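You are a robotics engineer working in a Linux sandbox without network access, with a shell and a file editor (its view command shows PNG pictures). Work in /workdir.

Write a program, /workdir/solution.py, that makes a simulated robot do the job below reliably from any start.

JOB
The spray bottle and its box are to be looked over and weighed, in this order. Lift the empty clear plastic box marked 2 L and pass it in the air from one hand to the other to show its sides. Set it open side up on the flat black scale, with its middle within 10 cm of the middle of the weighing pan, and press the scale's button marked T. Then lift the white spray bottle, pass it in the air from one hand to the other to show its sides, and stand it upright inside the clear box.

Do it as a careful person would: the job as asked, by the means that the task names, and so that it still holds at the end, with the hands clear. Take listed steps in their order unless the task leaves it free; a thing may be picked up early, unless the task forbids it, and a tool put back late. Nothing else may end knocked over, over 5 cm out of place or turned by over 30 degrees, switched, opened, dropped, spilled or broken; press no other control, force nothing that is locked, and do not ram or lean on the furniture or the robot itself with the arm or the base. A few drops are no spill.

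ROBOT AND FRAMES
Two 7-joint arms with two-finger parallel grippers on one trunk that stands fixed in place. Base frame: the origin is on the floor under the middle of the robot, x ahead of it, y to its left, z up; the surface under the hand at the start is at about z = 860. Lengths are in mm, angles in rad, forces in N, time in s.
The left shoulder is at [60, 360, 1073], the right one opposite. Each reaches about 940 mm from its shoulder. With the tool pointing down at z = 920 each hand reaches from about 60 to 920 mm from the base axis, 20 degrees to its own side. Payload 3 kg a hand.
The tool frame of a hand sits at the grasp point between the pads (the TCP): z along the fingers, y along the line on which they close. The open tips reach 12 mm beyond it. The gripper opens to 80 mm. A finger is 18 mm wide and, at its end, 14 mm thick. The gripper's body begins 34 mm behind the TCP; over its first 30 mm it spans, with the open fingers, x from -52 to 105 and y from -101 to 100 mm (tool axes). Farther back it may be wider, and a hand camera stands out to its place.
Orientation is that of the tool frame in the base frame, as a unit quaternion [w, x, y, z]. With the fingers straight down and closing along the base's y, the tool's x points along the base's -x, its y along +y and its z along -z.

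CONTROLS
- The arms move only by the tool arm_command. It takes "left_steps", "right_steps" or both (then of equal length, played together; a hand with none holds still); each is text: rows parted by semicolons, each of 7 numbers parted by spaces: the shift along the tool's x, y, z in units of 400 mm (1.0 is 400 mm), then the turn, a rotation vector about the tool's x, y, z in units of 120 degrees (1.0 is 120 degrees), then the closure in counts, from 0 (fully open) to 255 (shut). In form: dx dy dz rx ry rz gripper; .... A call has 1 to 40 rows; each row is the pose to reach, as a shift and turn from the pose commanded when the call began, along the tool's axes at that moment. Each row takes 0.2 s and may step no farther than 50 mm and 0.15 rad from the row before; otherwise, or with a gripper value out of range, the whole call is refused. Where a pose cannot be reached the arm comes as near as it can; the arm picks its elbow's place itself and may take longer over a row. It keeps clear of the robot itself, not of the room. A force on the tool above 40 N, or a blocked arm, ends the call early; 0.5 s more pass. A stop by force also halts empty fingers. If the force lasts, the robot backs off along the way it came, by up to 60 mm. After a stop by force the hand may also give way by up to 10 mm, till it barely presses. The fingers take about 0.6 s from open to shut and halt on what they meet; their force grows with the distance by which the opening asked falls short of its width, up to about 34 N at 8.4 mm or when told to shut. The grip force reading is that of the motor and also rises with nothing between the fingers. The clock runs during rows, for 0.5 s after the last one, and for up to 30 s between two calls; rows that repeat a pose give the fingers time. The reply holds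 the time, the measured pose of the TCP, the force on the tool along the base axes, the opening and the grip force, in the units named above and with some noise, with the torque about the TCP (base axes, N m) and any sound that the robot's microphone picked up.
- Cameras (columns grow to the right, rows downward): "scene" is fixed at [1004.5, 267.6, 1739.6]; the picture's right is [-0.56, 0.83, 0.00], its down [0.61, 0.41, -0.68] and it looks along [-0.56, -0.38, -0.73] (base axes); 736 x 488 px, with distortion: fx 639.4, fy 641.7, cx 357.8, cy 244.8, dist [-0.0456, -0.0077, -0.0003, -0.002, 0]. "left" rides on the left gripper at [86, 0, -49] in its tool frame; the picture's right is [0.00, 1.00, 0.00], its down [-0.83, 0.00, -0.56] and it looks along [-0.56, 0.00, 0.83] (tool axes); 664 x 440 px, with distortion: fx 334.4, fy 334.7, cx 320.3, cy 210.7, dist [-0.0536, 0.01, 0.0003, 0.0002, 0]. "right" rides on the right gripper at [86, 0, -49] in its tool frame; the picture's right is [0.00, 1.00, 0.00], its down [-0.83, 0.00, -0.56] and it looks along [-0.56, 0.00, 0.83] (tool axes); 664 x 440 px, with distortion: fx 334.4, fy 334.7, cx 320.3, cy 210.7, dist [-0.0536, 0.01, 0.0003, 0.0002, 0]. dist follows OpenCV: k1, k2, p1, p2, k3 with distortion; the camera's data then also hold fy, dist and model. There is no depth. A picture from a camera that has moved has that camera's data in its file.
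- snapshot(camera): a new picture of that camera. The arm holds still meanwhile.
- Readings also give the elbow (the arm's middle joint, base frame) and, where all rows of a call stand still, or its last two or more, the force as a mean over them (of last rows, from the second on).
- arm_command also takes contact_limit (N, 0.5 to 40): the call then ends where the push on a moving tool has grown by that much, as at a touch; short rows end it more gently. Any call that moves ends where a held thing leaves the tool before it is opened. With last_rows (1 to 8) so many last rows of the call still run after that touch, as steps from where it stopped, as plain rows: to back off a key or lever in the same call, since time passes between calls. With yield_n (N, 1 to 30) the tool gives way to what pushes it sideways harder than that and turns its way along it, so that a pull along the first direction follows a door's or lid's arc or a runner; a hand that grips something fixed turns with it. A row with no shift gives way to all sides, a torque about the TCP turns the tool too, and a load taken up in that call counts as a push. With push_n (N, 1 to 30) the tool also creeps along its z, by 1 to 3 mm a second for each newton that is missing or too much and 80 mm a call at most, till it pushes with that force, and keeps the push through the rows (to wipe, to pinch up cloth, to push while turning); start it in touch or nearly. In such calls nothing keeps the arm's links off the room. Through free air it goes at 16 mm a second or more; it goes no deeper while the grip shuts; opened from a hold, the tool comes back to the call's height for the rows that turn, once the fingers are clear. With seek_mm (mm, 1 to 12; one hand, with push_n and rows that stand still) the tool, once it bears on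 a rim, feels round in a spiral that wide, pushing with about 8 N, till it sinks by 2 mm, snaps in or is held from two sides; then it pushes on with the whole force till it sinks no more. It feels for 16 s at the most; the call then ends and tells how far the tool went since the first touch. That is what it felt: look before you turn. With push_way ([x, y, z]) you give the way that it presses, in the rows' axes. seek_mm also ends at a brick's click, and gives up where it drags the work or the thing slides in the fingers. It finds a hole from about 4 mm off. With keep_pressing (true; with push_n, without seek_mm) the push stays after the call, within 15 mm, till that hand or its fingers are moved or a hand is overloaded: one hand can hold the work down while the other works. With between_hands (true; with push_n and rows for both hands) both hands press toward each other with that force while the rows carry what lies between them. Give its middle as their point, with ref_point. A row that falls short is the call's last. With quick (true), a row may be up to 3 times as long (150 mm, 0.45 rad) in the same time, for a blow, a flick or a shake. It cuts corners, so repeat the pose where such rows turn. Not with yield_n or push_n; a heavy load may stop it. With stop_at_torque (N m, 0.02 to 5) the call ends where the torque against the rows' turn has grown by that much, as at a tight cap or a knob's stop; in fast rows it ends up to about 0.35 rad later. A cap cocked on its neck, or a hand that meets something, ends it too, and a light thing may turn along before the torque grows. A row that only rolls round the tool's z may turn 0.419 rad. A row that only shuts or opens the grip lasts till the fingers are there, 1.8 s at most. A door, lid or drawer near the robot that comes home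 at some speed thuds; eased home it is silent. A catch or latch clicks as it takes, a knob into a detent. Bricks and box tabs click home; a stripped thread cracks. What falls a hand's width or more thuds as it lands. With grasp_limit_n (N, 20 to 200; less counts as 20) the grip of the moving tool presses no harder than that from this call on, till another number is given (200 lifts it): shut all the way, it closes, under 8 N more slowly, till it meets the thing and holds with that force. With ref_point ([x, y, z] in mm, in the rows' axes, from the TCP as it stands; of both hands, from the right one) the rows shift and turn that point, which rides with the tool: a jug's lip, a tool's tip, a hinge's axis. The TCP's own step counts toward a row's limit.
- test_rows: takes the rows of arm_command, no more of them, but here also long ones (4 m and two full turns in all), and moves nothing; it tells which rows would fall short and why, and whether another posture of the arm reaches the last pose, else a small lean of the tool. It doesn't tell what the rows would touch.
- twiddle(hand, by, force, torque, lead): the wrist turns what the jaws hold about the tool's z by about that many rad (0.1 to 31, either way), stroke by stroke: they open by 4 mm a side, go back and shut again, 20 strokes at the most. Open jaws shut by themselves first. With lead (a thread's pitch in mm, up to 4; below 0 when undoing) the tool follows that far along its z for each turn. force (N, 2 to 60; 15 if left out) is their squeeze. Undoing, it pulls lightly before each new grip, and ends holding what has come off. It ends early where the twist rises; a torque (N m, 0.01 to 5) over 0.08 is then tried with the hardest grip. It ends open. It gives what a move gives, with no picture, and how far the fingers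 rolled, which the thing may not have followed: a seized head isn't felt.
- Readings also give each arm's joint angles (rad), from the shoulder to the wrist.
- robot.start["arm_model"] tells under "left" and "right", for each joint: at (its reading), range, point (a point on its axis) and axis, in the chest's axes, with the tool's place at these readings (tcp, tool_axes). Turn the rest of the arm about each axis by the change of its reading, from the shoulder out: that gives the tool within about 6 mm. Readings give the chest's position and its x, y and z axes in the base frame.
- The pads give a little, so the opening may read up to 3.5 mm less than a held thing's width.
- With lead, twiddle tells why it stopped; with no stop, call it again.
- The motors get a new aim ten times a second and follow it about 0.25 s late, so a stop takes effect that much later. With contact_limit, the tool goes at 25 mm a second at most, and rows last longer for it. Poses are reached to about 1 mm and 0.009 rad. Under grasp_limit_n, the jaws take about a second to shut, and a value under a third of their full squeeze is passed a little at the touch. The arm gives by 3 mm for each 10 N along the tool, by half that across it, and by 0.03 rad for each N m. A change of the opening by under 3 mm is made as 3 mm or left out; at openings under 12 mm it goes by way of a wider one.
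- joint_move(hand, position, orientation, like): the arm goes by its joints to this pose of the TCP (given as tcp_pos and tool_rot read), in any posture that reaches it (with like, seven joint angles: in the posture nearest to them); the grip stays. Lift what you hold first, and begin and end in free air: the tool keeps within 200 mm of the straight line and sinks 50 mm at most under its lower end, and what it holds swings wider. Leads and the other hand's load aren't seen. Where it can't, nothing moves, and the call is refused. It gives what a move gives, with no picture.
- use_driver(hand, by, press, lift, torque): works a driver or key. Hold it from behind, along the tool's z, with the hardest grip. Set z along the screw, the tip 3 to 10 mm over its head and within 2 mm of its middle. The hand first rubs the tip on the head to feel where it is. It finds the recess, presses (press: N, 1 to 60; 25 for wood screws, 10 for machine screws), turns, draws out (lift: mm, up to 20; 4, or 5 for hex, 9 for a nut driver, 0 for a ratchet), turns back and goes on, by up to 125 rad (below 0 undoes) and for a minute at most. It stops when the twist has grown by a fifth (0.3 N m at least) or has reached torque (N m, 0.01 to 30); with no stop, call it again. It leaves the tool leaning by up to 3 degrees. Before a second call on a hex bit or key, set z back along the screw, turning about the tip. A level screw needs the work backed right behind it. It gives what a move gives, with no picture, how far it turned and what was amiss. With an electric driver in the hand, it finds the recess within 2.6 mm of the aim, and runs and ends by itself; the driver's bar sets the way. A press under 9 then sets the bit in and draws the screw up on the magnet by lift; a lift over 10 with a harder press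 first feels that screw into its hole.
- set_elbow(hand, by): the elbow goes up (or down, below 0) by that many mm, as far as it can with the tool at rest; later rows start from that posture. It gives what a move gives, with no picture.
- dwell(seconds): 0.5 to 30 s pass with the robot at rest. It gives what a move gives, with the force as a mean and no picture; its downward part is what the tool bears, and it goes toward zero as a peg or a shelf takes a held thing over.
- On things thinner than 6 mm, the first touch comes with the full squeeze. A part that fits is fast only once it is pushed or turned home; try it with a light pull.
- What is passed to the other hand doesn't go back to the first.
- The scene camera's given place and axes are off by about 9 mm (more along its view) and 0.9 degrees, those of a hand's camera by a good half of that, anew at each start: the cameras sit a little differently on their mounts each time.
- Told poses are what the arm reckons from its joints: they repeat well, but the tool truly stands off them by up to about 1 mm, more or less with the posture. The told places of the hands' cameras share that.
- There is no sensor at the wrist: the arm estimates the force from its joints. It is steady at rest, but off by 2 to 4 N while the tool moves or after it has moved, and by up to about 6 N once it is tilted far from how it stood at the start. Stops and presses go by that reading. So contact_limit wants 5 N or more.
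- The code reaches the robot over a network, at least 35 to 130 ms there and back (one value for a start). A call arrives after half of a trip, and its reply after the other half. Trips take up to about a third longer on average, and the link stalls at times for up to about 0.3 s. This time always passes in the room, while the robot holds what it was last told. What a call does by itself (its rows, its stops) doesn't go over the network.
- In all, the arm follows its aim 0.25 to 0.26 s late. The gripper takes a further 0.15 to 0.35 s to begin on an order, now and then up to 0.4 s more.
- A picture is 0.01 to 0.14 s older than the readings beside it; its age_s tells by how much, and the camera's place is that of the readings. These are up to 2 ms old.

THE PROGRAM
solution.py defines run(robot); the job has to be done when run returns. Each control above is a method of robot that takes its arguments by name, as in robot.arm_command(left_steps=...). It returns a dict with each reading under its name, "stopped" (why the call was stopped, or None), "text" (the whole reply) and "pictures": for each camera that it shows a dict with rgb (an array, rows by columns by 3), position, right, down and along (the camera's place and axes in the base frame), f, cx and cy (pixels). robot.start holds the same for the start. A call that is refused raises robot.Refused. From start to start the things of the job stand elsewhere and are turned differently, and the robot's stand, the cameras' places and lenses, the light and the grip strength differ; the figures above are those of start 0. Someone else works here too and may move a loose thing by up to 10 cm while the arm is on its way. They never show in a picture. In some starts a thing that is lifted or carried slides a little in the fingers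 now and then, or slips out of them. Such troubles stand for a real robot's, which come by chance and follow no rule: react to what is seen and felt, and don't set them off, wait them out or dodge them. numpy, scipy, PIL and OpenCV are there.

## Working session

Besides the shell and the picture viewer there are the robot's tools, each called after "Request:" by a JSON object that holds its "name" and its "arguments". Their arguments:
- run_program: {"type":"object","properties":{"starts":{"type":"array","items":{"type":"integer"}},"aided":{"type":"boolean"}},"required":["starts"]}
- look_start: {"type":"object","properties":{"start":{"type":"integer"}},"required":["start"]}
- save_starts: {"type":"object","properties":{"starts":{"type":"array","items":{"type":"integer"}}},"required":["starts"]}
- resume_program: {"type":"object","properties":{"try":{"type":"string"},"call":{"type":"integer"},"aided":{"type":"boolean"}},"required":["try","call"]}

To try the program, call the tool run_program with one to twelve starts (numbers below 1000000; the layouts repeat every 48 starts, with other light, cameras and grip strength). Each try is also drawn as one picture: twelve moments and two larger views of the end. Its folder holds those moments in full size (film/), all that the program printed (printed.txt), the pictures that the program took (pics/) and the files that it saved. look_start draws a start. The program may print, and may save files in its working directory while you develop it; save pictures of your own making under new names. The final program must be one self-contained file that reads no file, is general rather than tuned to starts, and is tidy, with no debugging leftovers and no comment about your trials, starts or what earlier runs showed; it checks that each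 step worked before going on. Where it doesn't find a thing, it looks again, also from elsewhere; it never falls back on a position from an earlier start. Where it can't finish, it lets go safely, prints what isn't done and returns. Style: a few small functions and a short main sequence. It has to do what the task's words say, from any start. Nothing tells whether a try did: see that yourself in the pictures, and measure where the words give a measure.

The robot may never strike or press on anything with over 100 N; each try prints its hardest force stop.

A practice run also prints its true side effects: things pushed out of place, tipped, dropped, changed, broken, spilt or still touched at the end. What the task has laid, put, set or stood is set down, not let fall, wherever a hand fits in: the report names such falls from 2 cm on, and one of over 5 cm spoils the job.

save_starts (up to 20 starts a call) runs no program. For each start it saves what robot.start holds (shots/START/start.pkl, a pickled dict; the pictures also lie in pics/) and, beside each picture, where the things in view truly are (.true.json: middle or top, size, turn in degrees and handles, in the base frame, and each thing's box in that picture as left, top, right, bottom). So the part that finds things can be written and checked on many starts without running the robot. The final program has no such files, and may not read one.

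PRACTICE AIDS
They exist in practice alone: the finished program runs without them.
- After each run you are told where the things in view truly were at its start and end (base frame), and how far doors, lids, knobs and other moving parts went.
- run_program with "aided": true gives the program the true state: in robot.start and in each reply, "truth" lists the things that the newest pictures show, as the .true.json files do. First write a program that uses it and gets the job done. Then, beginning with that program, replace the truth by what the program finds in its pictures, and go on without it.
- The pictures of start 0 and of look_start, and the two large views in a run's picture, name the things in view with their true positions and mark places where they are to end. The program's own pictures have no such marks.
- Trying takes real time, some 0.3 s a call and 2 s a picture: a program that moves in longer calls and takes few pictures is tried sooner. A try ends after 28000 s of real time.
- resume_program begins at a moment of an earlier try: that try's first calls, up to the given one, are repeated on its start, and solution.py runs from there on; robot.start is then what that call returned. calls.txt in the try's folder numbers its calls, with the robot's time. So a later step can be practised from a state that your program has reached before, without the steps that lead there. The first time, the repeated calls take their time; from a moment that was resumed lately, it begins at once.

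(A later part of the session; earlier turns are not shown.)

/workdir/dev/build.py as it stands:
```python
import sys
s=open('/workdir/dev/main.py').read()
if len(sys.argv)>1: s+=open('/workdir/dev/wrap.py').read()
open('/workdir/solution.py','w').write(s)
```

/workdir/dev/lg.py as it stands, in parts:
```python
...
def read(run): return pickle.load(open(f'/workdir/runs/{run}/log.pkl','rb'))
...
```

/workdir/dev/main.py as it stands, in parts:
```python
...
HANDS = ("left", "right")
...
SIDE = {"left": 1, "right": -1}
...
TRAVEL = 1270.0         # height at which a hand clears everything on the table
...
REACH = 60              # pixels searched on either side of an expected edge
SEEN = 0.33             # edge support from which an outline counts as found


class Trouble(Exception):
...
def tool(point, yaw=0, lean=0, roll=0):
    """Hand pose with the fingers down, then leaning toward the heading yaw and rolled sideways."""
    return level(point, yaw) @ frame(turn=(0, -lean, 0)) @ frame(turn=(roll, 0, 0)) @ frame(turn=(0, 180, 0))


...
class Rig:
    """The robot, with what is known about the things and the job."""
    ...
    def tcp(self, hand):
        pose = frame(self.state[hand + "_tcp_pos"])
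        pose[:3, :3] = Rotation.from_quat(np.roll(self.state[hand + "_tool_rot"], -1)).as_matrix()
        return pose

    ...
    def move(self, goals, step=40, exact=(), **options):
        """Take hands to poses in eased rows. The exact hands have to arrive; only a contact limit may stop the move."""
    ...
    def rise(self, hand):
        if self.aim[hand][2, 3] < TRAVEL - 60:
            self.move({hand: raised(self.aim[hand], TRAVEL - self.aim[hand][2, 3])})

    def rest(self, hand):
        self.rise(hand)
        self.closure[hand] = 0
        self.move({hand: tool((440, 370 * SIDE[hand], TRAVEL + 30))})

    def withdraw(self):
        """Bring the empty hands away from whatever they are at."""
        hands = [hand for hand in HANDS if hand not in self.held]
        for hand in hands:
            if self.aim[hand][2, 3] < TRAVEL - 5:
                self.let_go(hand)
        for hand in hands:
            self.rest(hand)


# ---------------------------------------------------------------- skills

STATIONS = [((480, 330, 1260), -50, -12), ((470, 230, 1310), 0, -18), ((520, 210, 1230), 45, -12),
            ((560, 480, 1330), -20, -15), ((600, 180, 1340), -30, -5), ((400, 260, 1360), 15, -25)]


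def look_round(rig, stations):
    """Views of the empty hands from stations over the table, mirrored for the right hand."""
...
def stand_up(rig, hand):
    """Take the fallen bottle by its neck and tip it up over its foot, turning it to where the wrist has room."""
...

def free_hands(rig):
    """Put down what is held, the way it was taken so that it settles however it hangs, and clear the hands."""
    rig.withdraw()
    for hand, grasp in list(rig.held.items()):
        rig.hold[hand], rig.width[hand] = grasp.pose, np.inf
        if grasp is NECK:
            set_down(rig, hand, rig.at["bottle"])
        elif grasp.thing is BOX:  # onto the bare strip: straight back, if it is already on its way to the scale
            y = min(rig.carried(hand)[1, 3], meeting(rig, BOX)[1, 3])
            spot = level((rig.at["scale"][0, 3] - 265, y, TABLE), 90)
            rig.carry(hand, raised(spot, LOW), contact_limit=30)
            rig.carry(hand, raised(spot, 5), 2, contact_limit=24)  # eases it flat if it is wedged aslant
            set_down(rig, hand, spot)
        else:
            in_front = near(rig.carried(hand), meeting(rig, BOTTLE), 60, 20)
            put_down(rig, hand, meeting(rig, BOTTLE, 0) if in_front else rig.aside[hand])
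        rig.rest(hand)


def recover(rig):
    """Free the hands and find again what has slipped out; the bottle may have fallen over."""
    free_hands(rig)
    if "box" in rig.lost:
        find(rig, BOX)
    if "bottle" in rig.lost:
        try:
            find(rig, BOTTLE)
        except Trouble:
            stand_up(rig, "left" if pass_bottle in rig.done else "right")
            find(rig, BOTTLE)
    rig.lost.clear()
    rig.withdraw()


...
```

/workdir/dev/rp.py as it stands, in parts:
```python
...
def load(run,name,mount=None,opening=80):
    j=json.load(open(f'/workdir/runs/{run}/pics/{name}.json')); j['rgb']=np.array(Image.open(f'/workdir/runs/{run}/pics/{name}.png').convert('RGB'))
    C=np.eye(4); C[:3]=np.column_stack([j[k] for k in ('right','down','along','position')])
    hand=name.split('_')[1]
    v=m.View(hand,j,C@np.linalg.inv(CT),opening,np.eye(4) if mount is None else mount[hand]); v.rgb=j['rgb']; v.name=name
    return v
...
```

View /workdir/out/s079.png

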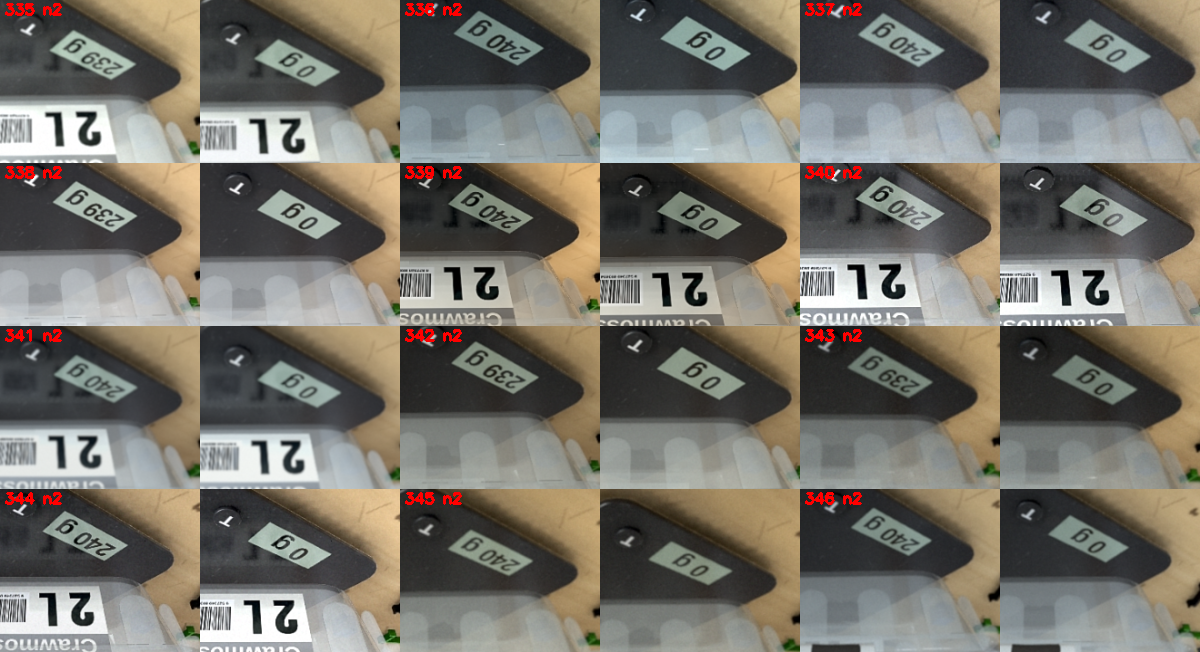

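```bash
cd /workdir && grep -v '^ *$' runs/081_start344/printed.txt | grep -v '^FIT' | cut -c1-140 | head -112
```

```text
STEP pass_bottle
  r 155.8 [ 522 -499 1271] e1/0.2 Fz -0.8 op 80.0 q 0.2 -0.2 -0.4 1.8 -0.1 1.6 -1.4  
  r 157.7 [ 521 -500 1226] e0/0.2 Fz -1.2 op 80.0 q 0.2 -0.3 -0.4 1.9 -0.1 1.5 -1.4  
  r 159.6 [ 521 -500 1161] e0/0.2 Fz 0.4 op 80.0 q 0.1 -0.3 -0.4 2.1 -0.1 1.3 -1.4  
  r 162.6 [ 522 -500 1107] e1/0.3 Fz 0.4 op 80.0 q 0.1 -0.2 -0.4 2.2 -0.1 1.1 -1.4 14 
  r 164.7 [ 522 -500 1107] e1/0.3 Fz 0.2 op 24.0 q 0.1 -0.2 -0.4 2.2 -0.1 1.1 -1.4  
  r 166.8 [ 522 -500 1152] e1/0.2 Fz -0.1 op 0.0 q 0.1 -0.3 -0.4 2.1 -0.1 1.3 -1.4  stopped in row 8 (right hand): the held thing left the t
Trouble while trying to pass the bottle from the right hand to the left: the bottle slipped out of the right hand
  r 169.0 [ 522 -500 1151] e0/0.2 Fz -0.2 op 80.0 q 0.1 -0.3 -0.4 2.1 -0.1 1.3 -1.4  
  r 171.3 [ 522 -499 1272] e0/0.0 Fz -0.4 op 80.0 q 0.1 -0.2 -0.4 1.8 -0.1 1.6 -1.4  
  l 172.9 [ 440  370 1299] e1/0.3 Fz 1.0 op 79.8 q 0.1 -0.5 -0.1 2.0 -0.0 1.7 0.0  
  r 176.2 [ 440 -370 1300] e1/0.3 Fz -0.3 op 80.0 q 0.0 -0.5 -0.0 2.0 -0.0 1.7 -0.0  
  r 178.4 [ 455 -471 1320] e0/0.3 Fz -1.0 op 80.0 q -0.1 -0.2 -0.1 1.6 0.0 2.0 0.2  
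DETECT v4 bottle (521 -498 860 y-109 t0.0) ['0.81/0.81', '0.81/0.81', '0.25/0.25', '0.11/0.11', '0.53/0.53', '0.54/0.54', '0.14/0.14', '0.15
  r 181.1 [ 441 -370 1300] e1/0.3 Fz -0.3 op 80.0 q 0.0 -0.5 -0.0 2.0 -0.0 1.7 -0.0  
STEP pass_bottle
  r 184.5 [ 522 -498 1270] e1/0.3 Fz -0.7 op 80.0 q 0.1 -0.2 -0.4 1.8 -0.1 1.6 -1.4  
  r 186.3 [ 521 -498 1226] e0/0.4 Fz 0.0 op 80.0 q 0.1 -0.3 -0.4 1.9 -0.1 1.5 -1.4  
  r 188.2 [ 521 -498 1161] e0/0.4 Fz 0.6 op 80.0 q 0.1 -0.3 -0.4 2.1 -0.1 1.3 -1.4  
  r 191.3 [ 523 -501 1106] e0/0.4 Fz 1.5 op 80.0 q 0.1 -0.2 -0.4 2.2 -0.1 1.1 -1.4 14 
  r 193.4 [ 523 -501 1106] e0/0.2 Fz 1.6 op 24.0 q 0.1 -0.2 -0.4 2.2 -0.1 1.1 -1.5  
  r 195.6 [ 523 -501 1151] e0/0.3 Fz -8.2 op 24.0 q 0.1 -0.3 -0.4 2.1 -0.1 1.3 -1.5  
HEAD 0.00 False 23036 slide -0
  r 199.7 [ 538 -481 1150] e1/0.4 Fz -8.4 op 24.0 q -0.0 -0.2 -0.2 2.1 -0.0 1.3 0.1  
  r 202.7 [ 538 -480 1106] e12/0.4 Fz -5.6 op 24.0 q -0.0 -0.2 -0.2 2.2 -0.0 1.1 0.1 6 stopped in row 13 (right hand): TOUCH
  r 204.7 [ 538 -480 1106] e1/0.5 Fz 0.6 op 79.8 q -0.0 -0.2 -0.2 2.2 -0.0 1.1 0.1  
  r 207.1 [ 538 -480 1226] e1/0.4 Fz -1.9 op 79.8 q -0.0 -0.2 -0.2 1.9 -0.0 1.5 0.1  
  r 209.3 [ 471 -457 1269] e2/0.4 Fz -0.3 op 79.8 q -0.1 -0.7 -0.1 2.3 -0.2 1.1 0.2  
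  r 211.2 [ 471 -457 1220] e1/0.4 Fz 1.0 op 79.8 q -0.1 -0.7 -0.1 2.5 -0.2 0.9 0.3  
  r 213.1 [ 497 -467 1161] e1/0.5 Fz 1.8 op 79.8 q -0.1 -0.6 -0.1 2.5 -0.2 0.7 0.3  
  r 216.1 [ 516 -474 1111] e1/0.5 Fz 1.2 op 79.8 q -0.1 -0.5 -0.1 2.6 -0.2 0.6 0.3 14 
  r 218.2 [ 516 -474 1111] e1/0.5 Fz 1.1 op 24.0 q -0.1 -0.5 -0.2 2.6 -0.2 0.6 0.3  
  r 220.5 [ 516 -473 1156] e1/0.3 Fz -7.8 op 24.0 q -0.1 -0.5 -0.1 2.5 -0.2 0.7 0.3  
HEAD 0.04 False 20533 slide 1
FORCED TOPPLE toward 250
  r 223.5 [ 486 -554 1141] e1/0.5 Fz -7.7 op 24.0 q 0.1 -0.6 -0.5 2.5 0.1 0.7 -0.1  
  r 225.6 [ 486 -554 1142] e1/0.5 Fz 3.1 op 79.8 q 0.1 -0.6 -0.5 2.5 0.1 0.7 -0.1  
LANDED [([510.0, -539.0, 992.0], -21.0, 25)]
Trouble while trying to pass the bottle from the right hand to the left: forced slip
  r 230.6 [ 430 -570 1244] e2/0.4 Fz -0.1 op 79.8 q -0.0 -0.7 -0.5 2.4 0.1 1.0 -0.1  
  r 233.2 [ 440 -368 1299] e2/0.5 Fz 0.2 op 79.8 q 0.1 -0.5 -0.1 2.0 -0.1 1.7 0.0  
  r 235.3 [ 460 -452 1320] e2/0.3 Fz -0.2 op 79.8 q 0.0 -0.2 -0.2 1.7 -0.0 2.0 0.2  
DETECT v16 bottle None ['0.20/0.20', '0.23/0.23', '0.17/0.17', '0.11/0.11', '0.13/0.13', '0.23/0.23', '0.24/0.24', '0.21/0.21'] true [483.0,
  l 239.2 [ 480  330 1259] e1/0.4 Fz -1.1 op 79.8 q 0.3 -0.3 -0.1 1.9 -0.2 1.7 -0.7  
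  r 239.2 [ 480 -329 1259] e1/0.4 Fz 0.3 op 79.8 q 0.3 -0.3 -0.1 1.9 -0.2 1.7 -0.7  
  l 242.2 [ 470  230 1309] e1/0.3 Fz -1.0 op 79.8 q 0.2 -0.1 0.0 1.6 0.1 2.0 0.3  
  r 242.2 [ 470 -229 1309] e2/0.7 Fz -0.4 op 79.8 q 0.2 -0.1 0.0 1.6 0.1 2.0 0.3  
  l 245.1 [ 520  210 1229] e1/0.5 Fz 1.8 op 79.8 q 0.2 -0.2 0.1 1.8 0.2 1.6 1.0  
  r 245.1 [ 520 -209 1230] e1/0.2 Fz -1.0 op 79.8 q 0.2 -0.2 0.1 1.8 0.2 1.6 1.0  
DETECT v22 bottle None ['0.09/0.13', '0.11/0.06', '0.09/0.16', '0.09/0.13', '0.13/0.24', '0.04/0.07', '0.08/0.05', '0.09/0.08'] true [483.0,
  l 250.8 [ 560  480 1330] e0/0.3 Fz -0.2 op 79.8 q -0.0 0.1 -0.2 1.2 -0.1 2.0 -0.6  
  r 250.8 [ 559 -479 1330] e1/0.3 Fz -0.5 op 79.8 q -0.0 0.1 -0.2 1.2 -0.1 2.0 -0.6  
  l 254.0 [ 601  180 1338] e2/0.5 Fz 0.4 op 79.8 q 0.3 0.3 0.1 1.0 -0.0 2.0 -0.2  
  r 254.0 [ 600 -179 1339] e2/0.5 Fz 0.1 op 79.8 q 0.3 0.3 0.1 1.0 -0.0 2.0 -0.2  
  l 256.9 [ 400  260 1359] e1/0.4 Fz -1.6 op 79.8 q 0.2 -0.2 -0.0 1.6 0.2 2.2 0.5  
  r 256.9 [ 399 -258 1359] e2/0.6 Fz -0.5 op 79.8 q 0.2 -0.3 -0.1 1.6 0.2 2.2 0.5  
DETECT v28 bottle None ['0.28/0.33', '0.31/0.23', '0.20/0.21', '0.22/0.26', '0.24/0.23', '0.26/0.24', '0.17/0.18', '0.32/0.39'] true [483.0,
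  l 261.2 [ 441  370 1300] e1/0.3 Fz 1.7 op 79.8 q 0.2 -0.5 -0.1 2.0 -0.1 1.7 0.1  
  r 263.4 [ 440 -369 1299] e1/0.5 Fz -0.5 op 79.8 q 0.2 -0.5 -0.2 2.0 -0.1 1.7 0.1  
  r 265.5 [ 461 -452 1320] e1/0.4 Fz -1.9 op 79.8 q 0.1 -0.2 -0.3 1.6 -0.0 2.0 0.2  
DETECT v29 bottle (530 -525 860 y-109 t0.0) ['0.78/0.78', '0.19/0.19', '0.25/0.25', '0.23/0.23'] true [483.0, -651.0, 887.0] y-19.0 t91
  r 268.2 [ 440 -369 1299] e1/0.3 Fz -0.9 op 79.8 q 0.2 -0.5 -0.2 2.0 -0.1 1.7 0.1  
  r 269.9 [ 439 -369 1299] e1/0.5 Fz -0.6 op 55.8 q 0.2 -0.5 -0.2 2.0 -0.1 1.7 0.1  
  r 274.3 [ 468 -696 1270] e2/0.3 Fz 0.1 op 55.8 q -0.3 -0.1 -0.4 1.7 -0.0 1.6 1.2  
  r 277.1 [ 469 -697 1006] e1/0.2 Fz -0.3 op 55.8 q -0.3 0.0 -0.4 2.2 0.0 0.9 1.2  
  r 279.0 [ 470 -697  942] e1/0.3 Fz 0.4 op 55.8 q -0.3 0.1 -0.4 2.3 0.1 0.7 1.2  
  r 282.1 [ 470 -692  888] e1/0.6 Fz 0.0 op 55.8 q -0.3 0.2 -0.4 2.3 0.2 0.6 1.1 14 
  r 283.8 [ 470 -692  888] e1/0.3 Fz 0.0 op 38.6 q -0.3 0.2 -0.4 2.3 0.2 0.6 1.1  
  r 286.0 [ 470 -692  933] e1/0.3 Fz -3.6 op 37.6 q -0.3 0.1 -0.4 2.3 0.1 0.7 1.2  
  r 289.6 [ 589 -666  959] e0/0.5 Fz -4.4 op 35.8 q -0.1 0.2 -0.4 2.2 -0.4 0.5 1.0  
  r 292.9 [ 625 -610  993] e1/0.4 Fz -3.4 op 34.4 q -0.0 0.2 -0.4 2.3 -0.8 0.1 1.0  
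  r 297.0 [ 622 -550 1021] e1/0.4 Fz -2.0 op 31.7 q 0.4 0.2 -0.9 2.5 -0.5 -0.4 0.5  
  r 300.0 [ 588 -514 1039] e1/0.5 Fz -4.4 op 31.0 q -1.8 0.4 1.3 2.6 -0.7 -0.6 -0.1  
  r 302.3 [ 544 -512 1047] e1/0.3 Fz -8.2 op 31.0 q -2.2 1.6 1.4 2.6 -1.1 0.2 -0.6  
  r 304.4 [ 514 -542 1046] e0/0.5 Fz -1.2 op 30.9 q -2.2 1.7 1.5 2.4 -0.2 0.8 -1.5  
  r 305.6 [ 514 -542 1046] e12/0.4 Fz -4.8 op 30.9 q -2.2 1.7 1.5 2.4 -0.2 0.8 -1.5 6 stopped in row 3 (right hand): TOUCH
  r 307.6 [ 514 -542 1046] e0/0.2 Fz -0.6 op 79.7 q -2.2 1.7 1.5 2.4 -0.2 0.8 -1.5  
  r 309.9 [ 453 -633 1056] e0/0.2 Fz 0.1 op 79.7 q -2.4 1.5 1.5 2.3 0.1 1.1 -1.7  
  r 312.3 [ 391 -725 1067] e1/0.2 Fz 1.0 op 79.7 q -2.4 1.5 1.5 2.1 0.1 1.4 -1.7  
  r 314.8 [ 390 -725 1270] e1/0.1 Fz -0.4 op 79.7 q -2.4 1.3 1.8 1.9 0.3 1.4 -1.4  
  r 319.2 [ 438 -370 1299] e2/0.3 Fz 0.5 op 79.7 q -2.3 0.7 2.6 2.0 -0.3 1.7 0.3  
  r 321.3 [ 448 -482 1320] e1/0.5 Fz -1.1 op 79.7 q -2.4 0.4 2.3 1.7 -0.2 2.0 0.4  
DETECT v34 bottle (524 -521 860 y-36 t0.0) ['0.86/0.86', '0.50/0.50', '0.86/0.86', '0.50/0.50', '0.63/0.63', '0.49/0.49', '0.63/0.63', '0.57
  r 324.1 [ 439 -371 1300] e1/0.1 Fz 0.7 op 79.7 q -2.3 0.7 2.6 2.0 -0.3 1.7 0.3  
STEP pass_bottle
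  r 329.0 [ 519 -515 1271] e1/0.6 Fz -0.2 op 79.7 q -1.7 1.0 2.2 1.7 -0.9 2.0 -2.0  
  r 330.0 [ 523 -521 1270] e1/0.4 Fz -0.9 op 79.7 q -1.7 1.0 2.2 1.7 -0.9 2.0 -2.1  
  r 331.9 [ 523 -521 1226] e1/0.4 Fz 0.0 op 79.7 q -1.7 1.1 2.1 1.8 -0.9 1.9 -2.1  
  r 333.8 [ 523 -521 1161] e1/0.4 Fz -0.3 op 79.7 q -1.8 1.2 2.1 2.0 -1.0 1.8 -2.1  
  r 336.8 [ 528 -523 1106] e1/0.4 Fz 0.6 op 79.7 q -1.8 1.2 2.0 2.1 -1.1 1.7 -2.1 14 
  r 339.0 [ 528 -523 1106] e1/0.5 Fz 0.0 op 24.0 q -1.8 1.2 2.0 2.1 -1.1 1.7 -2.1  
  r 341.2 [ 528 -523 1151] e1/0.4 Fz -8.0 op 24.0 q -1.7 1.2 2.0 2.0 -1.0 1.8 -2.1  
HEAD 0.01 False 23782 slide 0
  r 342.8 [ 528 -524 1151] e0/0.0 Fz -8.1 op 24.0 q -1.7 1.2 2.0 2.0 -1.0 1.8 -2.1  
  r 347.8 [ 536 -488 1151] e1/0.2 Fz -8.2 op 24.0 q -2.0 0.7 2.0 2.1 -0.6 1.4 0.1  
  r 349.3 [ 537 -480 1151] e1/0.4 Fz -7.8 op 24.0 q -2.0 0.6 2.0 2.1 -0.5 1.4 0.5  
  r 352.4 [ 538 -481 1106] e12/0.4 Fz -7.3 op 24.0 q -2.0 0.6 2.0 2.2 -0.6 1.3 0.5 6 stopped in row 13 (right hand): TOUCH
  r 354.5 [ 537 -480 1107] e1/0.2 Fz -0.9 op 79.5 q -2.0 0.6 2.0 2.2 -0.6 1.3 0.5  
  r 356.9 [ 536 -480 1227] e1/0.2 Fz 0.4 op 79.5 q -2.0 0.6 2.1 1.9 -0.5 1.6 0.5  
  r 359.1 [ 474 -460 1270] e1/0.5 Fz -0.1 op 79.5 q -2.3 0.9 2.5 2.3 -0.8 1.3 0.7  
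  r 361.0 [ 475 -460 1220] e0/0.4 Fz 1.2 op 79.5 q -2.3 1.0 2.4 2.4 -0.8 1.2 0.8  
  r 362.9 [ 500 -469 1161] e1/0.4 Fz 0.7 op 79.5 q -2.3 0.9 2.3 2.5 -0.9 1.1 0.8  
  r 365.9 [ 518 -475 1111] e2/0.4 Fz -0.7 op 79.5 q -2.3 0.8 2.2 2.5 -1.0 1.0 0.8 14 
  r 368.1 [ 519 -476 1111] e1/0.3 Fz -1.0 op 24.0 q -2.3 0.8 2.2 2.5 -1.0 1.0 0.8  
  r 370.3 [ 519 -475 1156] e1/0.4 Fz -8.1 op 24.0 q -2.3 0.8 2.3 2.4 -0.9 1.1 0.8  
HEAD 0.01 False 20816 slide 0
FORCED TOPPLE toward 70
  r 373.3 [ 549 -395 1141] e1/0.5 Fz -7.0 op 24.0 q -2.2 0.5 2.4 2.3 -1.0 1.2 0.9  
  r 375.1 [ 548 -395 1142] e2/0.4 Fz 2.6 op 80.0 q -2.2 0.5 2.4 2.3 -1.0 1.2 0.9  
LANDED [([557.0, -420.0, 992.0], -18.0, 26)]
Trouble while trying to pass the bottle from the right hand to the left: forced slip
  r 380.0 [ 516 -348 1246] e1/0.3 Fz -1.5 op 80.0 q -2.1 0.6 2.6 2.2 -0.9 1.5 0.8  
```

```bash
cd /workdir && python3 - <<'E'
import pickle,glob,numpy as np
for f in sorted(glob.glob('shots/*/start.pkl'))[:8]:
    st=pickle.load(open(f,'rb')); print(f,st['left_joint angles'],st['right_joint angles'])
print(st['arm_model']['right']['range'])
E
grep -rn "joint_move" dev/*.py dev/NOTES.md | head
```

```text
shots/0/start.pkl [0.318, -0.175, 0.113, 1.857, 0.019, 1.457, 0.428] [0.08, -0.468, 0.079, 2.114, 0.035, 1.494, 0.148]
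shots/1/start.pkl [0.127, -0.394, 0.141, 2.164, 0.056, 1.368, 0.248] [0.206, -0.159, 0.093, 1.888, 0.014, 1.41, 0.295]
shots/10/start.pkl [0.138, -0.188, 0.117, 1.976, 0.023, 1.353, 0.248] [0.096, -0.405, 0.134, 2.229, 0.054, 1.318, 0.206]
shots/11/start.pkl [0.302, -0.054, 0.098, 1.824, 0.005, 1.372, 0.398] [0.101, -0.438, 0.105, 2.124, 0.045, 1.454, 0.19]
shots/12/start.pkl [0.239, -0.017, 0.089, 1.78, 0.002, 1.381, 0.326] [0.11, -0.471, 0.093, 2.206, 0.045, 1.407, 0.19]
shots/13/start.pkl [0.099, -0.255, 0.099, 1.93, 0.024, 1.466, 0.192] [0.108, -0.035, 0.087, 1.829, 0.003, 1.347, 0.195]
shots/14/start.pkl [0.293, -0.152, 0.096, 1.969, 0.016, 1.325, 0.384] [0.15, -0.129, 0.093, 1.92, 0.012, 1.349, 0.239]
shots/15/start.pkl [0.103, 0.063, 0.063, 1.705, -0.007, 1.374, 0.164] [0.12, -0.302, 0.173, 2.175, 0.052, 1.265, 0.272]
[[-2.86234, 2.86234], [-1.72788, 1.72788], [-2.86234, 2.86234], [0.10472, 3.03687], [-2.86234, 2.86234], [-0.57596, 3.12414], [-3.64774, 2.07694]]
```

```bash
cd /workdir && python3 - <<'E'
s=open('dev/main.py').read()
s=s.replace('''    def rest(self, hand):
        self.rise(hand)
        self.closure[hand] = 0
        self.move({hand: tool((440, 370 * SIDE[hand], TRAVEL + 30))})
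''','''    def rest(self, hand):
        self.rise(hand)
        self.closure[hand] = 0
        self.move({hand: tool(HOME[hand])})
''')
s=s.replace('''        for hand in hands:
            self.rest(hand)

''','''        for hand in hands:
            self.rest(hand)

    def unwind(self):
        """Withdraw the empty hands; an arm that has wound itself up goes back to the posture it started in."""
        self.withdraw()
        for hand in HANDS:
            now, posture = self.state[hand + "_joint angles"], self.robot.start[hand + "_joint angles"]
            if abs(np.subtract(now, posture)).max() > 1.2 and self.aim[hand][2, 3] > TRAVEL - 120:
                home = {"position": HOME[hand], "orientation": [0, 0, 1, 0], "like": posture}
                self.state.update(self.robot.joint_move(hand=hand, **home))
                self.aim[hand] = self.tcp(hand)

''')
s=s.replace('''SEEN = 0.33             # edge support from which an outline counts as found
''','''SEEN = 0.33             # edge support from which an outline counts as found
HOME = {hand: [440, 370 * SIDE[hand], TRAVEL + 30] for hand in HANDS}
''')
s=s.replace('''    free_hands(rig)
    if "box" in rig.lost:''','''    free_hands(rig)
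    rig.unwind()
    if "box" in rig.lost:''')
s=s.replace('''            stand_up(rig, "left" if pass_bottle in rig.done else "right")
''','''            stand_up(rig, "left" if pass_bottle in rig.done else "right")
            rig.unwind()
''')
open('dev/main.py','w').write(s)
E
diff dev/main_v20.py dev/main.py; cp dev/main.py dev/main_v21.py
cat >> dev/wrap.py <<'E'
_uw0=Rig.unwind
def _uw(s):
    _uw0(s); print('UNWIND',s.state['t'],s.state['stopped'],[(np.round(s.state[h+'_tcp_pos']).tolist(),np.round(s.state[h+'_joint angles'],1).tolist()) for h in HANDS])
Rig.unwind=_uw
E
python3 dev/build.py dev && cat dev/probe344b.py >> solution.py && python3 -c "import ast;ast.parse(open('solution.py').read())"
```

```text
23a24
> HOME = {hand: [440, 370 * SIDE[hand], TRAVEL + 30] for hand in HANDS}
502c503
<         self.move({hand: tool((440, 370 * SIDE[hand], TRAVEL + 30))})
---
>         self.move({hand: tool(HOME[hand])})
512a514,523
>     def unwind(self):
>         """Withdraw the empty hands; an arm that has wound itself up goes back to the posture it started in."""
>         self.withdraw()
>         for hand in HANDS:
>             now, posture = self.state[hand + "_joint angles"], self.robot.start[hand + "_joint angles"]
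>             if abs(np.subtract(now, posture)).max() > 1.2 and self.aim[hand][2, 3] > TRAVEL - 120:
>                 home = {"position": HOME[hand], "orientation": [0, 0, 1, 0], "like": posture}
>                 self.state.update(self.robot.joint_move(hand=hand, **home))
>                 self.aim[hand] = self.tcp(hand)
> 
848a860
>     rig.unwind()
855a868
>             rig.unwind()
```

Request:
{"name": "resume_program", "arguments": {"try": "079_start344", "call": 73, "aided": true}}

```text
start 344: the program ran to its end; ended at 682 s after 300 calls; force stops 0; side effects: none; picture: runs/082_start344/film.png
truly, at the start (base frame, mm): finished parts box middle [473.0, 191.0, 901.0], turned 173.0 degrees; bench scale pan top [783.0, -100.0, 878.0], turned -90.0 degrees; bench scale tare button middle [679.0, -155.0, 879.0], slid to -0.0 (shut 0.0, open 2.0); spray bottle middle [567.0, 8.0, 995.0], turned 2.0 degrees; tray top [473.0, 191.0, 864.0], turned 173.0 degrees; spray bottle trigger middle [530.0, 7.0, 1085.0], turned to -0.0 degrees (shut 0.0, open 20.0); printed peg middle [670.0, 205.0, 875.0], turned -90.0 degrees; thick printed peg middle [655.0, 155.0, 875.0], turned -90.0 degrees; index card middle [680.0, 335.0, 861.0], turned -94.0 degrees; printed hook middle [751.0, 171.0, 864.0], turned -65.0 degrees; printed hook middle [681.0, 84.0, 864.0], turned -140.0 degrees; printed base plate middle [785.0, 315.0, 866.0], turned -86.0 degrees; filament scrap middle [683.0, -228.0, 861.0], turned -60.0 degrees; printed test cube middle [760.0, 65.0, 870.0], turned -75.0 degrees; bench scale middle [765.0, -100.0, 869.0], turned -90.0 degrees; index card middle [685.0, 485.0, 861.0], turned -87.0 degrees
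truly, at the end (base frame, mm): finished parts box middle [787.0, -67.0, 919.0], turned -54.0 degrees; bench scale pan top [783.0, -100.0, 878.0], turned -90.0 degrees; bench scale tare button middle [679.0, -155.0, 879.0], slid to -0.0 (shut 0.0, open 2.0); spray bottle middle [778.0, -52.0, 1017.0], turned 134.0 degrees; tray top [787.0, -67.0, 882.0], turned -54.0 degrees
truly, parts that move: bench scale tare button slides from 0 (shut) to 2 (open) mm: -0 at the start, -0 to -0 on the way, -0 at the end; spray bottle trigger turns from 0 (shut) to 20 (open) degrees: -0 at the start, -0 to -0 on the way, -0 at the end; print head slides from 0 (shut) to 100 (open) mm: 90 at the start, 90 to 90 on the way, 90 at the end; printer power switch turns from -11 (shut) to 11 (open) degrees: -11 at the start, -11 to -11 on the way, -11 at the end; printer print button slides from 0 (shut) to 2 (open) mm: -0 at the start, -0 to -0 on the way, -0 at the end; printer heat button slides from 0 (shut) to 2 (open) mm: -0 at the start, -0 to -0 on the way, -0 at the end; printer file button slides from 0 (shut) to 2 (open) mm: -0 at the start, -0 to -0 on the way, -0 at the end; print bed slides from -32 (shut) to 32 (open) mm: 0 at the start, 0 to 0 on the way, 0 at the end
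```

```bash
cd /workdir && grep -E 'UNWIND|FORCED|Trouble|STEP|Done|Not done|HEARD|DETECT.*860' runs/082_start344/printed.txt | cut -c1-230
```

```text
STEP pass_bottle
FORCED TOPPLE toward 250
Trouble while trying to pass the bottle from the right hand to the left: forced slip
UNWIND 205.9 None [([440.0, 370.0, 1300.0], [0.1, -0.5, -0.1, 2.0, -0.0, 1.7, 0.0]), ([440.0, -368.0, 1300.0], [0.1, -0.5, -0.1, 2.0, -0.1, 1.7, 0.0])]
DETECT v24 bottle (501 -520 860 y-104 t0.0) ['0.74/0.74', '0.20/0.20', '0.74/0.74', '0.18/0.18'] true [466.0, -651.0, 888.0] y-14.0 t91
UNWIND 300.5 None [([440.0, 371.0, 1300.0], [0.2, -0.5, -0.1, 2.0, -0.1, 1.7, 0.1]), ([440.0, -370.0, 1300.0], [0.0, -0.5, -0.0, 2.0, -0.0, 1.7, -0.0])]
DETECT v29 bottle (493 -518 860 y-36 t0.0) ['0.85/0.85', '0.57/0.57', '0.57/0.57', '0.85/0.85', '0.60/0.60', '0.53/0.53', '0.61/0.61', '0.53/0.53'] true [497.0, -519.0, 995.0] y144.0 t0
STEP pass_bottle
FORCED TOPPLE toward 70
Trouble while trying to pass the bottle from the right hand to the left: forced slip
UNWIND 366.8 None [([440.0, 371.0, 1300.0], [0.2, -0.5, -0.1, 2.0, -0.1, 1.7, 0.1]), ([441.0, -370.0, 1301.0], [0.1, -0.5, -0.1, 2.0, -0.0, 1.7, 0.0])]
DETECT v54 bottle (514 -427 860 y70 t0.0) ['0.73/0.73', '0.17/0.17', '0.16/0.16', '0.73/0.73'] true [561.0, -299.0, 887.0] y-21.0 t91
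UNWIND 449.7 None [([440.0, 370.0, 1300.0], [0.3, -0.5, -0.2, 2.0, -0.1, 1.7, 0.1]), ([441.0, -371.0, 1300.0], [-0.7, -0.6, 0.5, 2.0, 0.3, 1.7, -0.3])]
DETECT v59 bottle (513 -441 860 y149 t0.0) ['0.83/0.83', '0.83/0.83', '0.57/0.57', '0.83/0.83', '0.74/0.74', '0.74/0.74', '0.28/0.28', '0.74/0.74'] true [511.0, -437.0, 995.0] y-30.0 t0
STEP pass_bottle
FORCED TOPPLE toward 250
Trouble while trying to pass the bottle from the right hand to the left: forced slip
UNWIND 481.2 None [([440.0, 370.0, 1300.0], [0.3, -0.5, -0.2, 2.0, -0.1, 1.7, 0.1]), ([440.0, -370.0, 1301.0], [-0.7, -0.6, 0.5, 2.0, 0.3, 1.7, -0.3])]
DETECT v78 bottle (534 -534 860 y-156 t0.0) ['0.74/0.74', '0.74/0.74', '0.26/0.26', '0.74/0.74'] true [409.0, -587.0, 887.0] y-67.0 t91
Trouble while trying to pass the bottle from the right hand to the left: stopped in row 8 (right hand): the held thing left the tool; the commanded pose is now the measured one
Trouble while trying to pass the bottle from the right hand to the left: the bottle slipped out of the right hand
UNWIND 573.1 None [([440.0, 370.0, 1300.0], [0.4, -0.5, -0.3, 2.0, -0.1, 1.7, 0.1]), ([440.0, -370.0, 1300.0], [-1.1, -0.7, 0.6, 2.0, 0.4, 1.8, -0.5])]
DETECT v83 bottle (518 -576 860 y-24 t0.0) ['0.80/0.80', '0.18/0.18', '0.34/0.34', '0.32/0.32', '0.59/0.59', '0.16/0.16', '0.34/0.34', '0.59/0.59'] true [522.0, -577.0, 995.0] y155.0 t0
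STEP pass_bottle
STEP stand_bottle
STEP check_end
Done: the bottle stands in the tared box on the scale.
```

View /workdir/runs/082_start344/film.png

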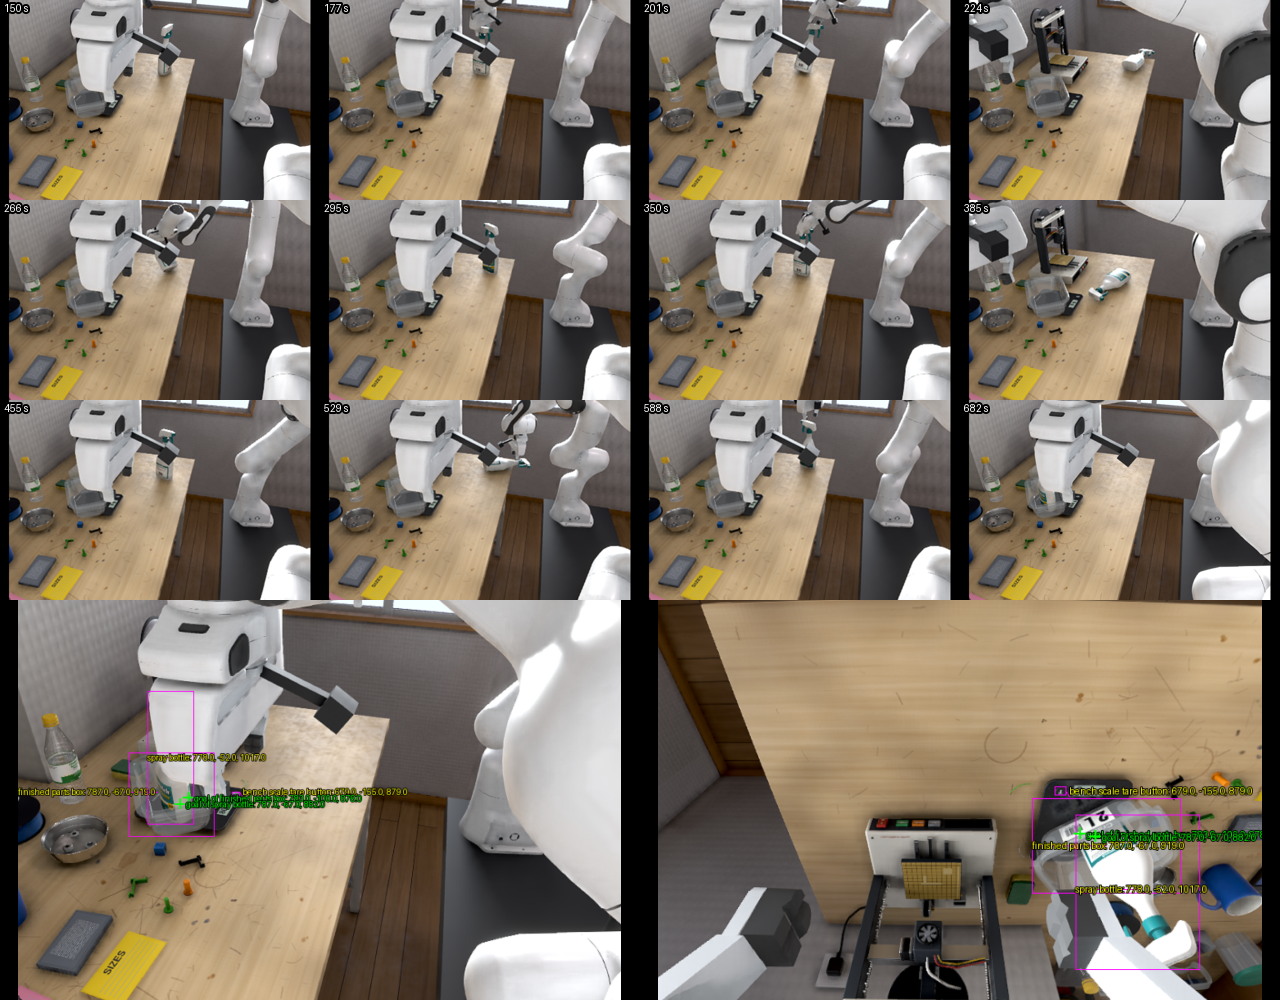

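```bash
cd /workdir && sed -i 's/posture)).max() > 1.2 and/posture)).max() > 0.7 and/' dev/main.py && cp dev/main.py dev/main_v21.py && python3 dev/build.py && cp solution.py dev/solution_v21_clean.py && md5sum solution.py && awk 'length>120' solution.py | wc -l && python3 -m pyflakes solution.py 2>/dev/null; python3 -c "import solution"
```

```text
e485624c0a48c407ee3abd743c6fe55f  solution.py
0
```

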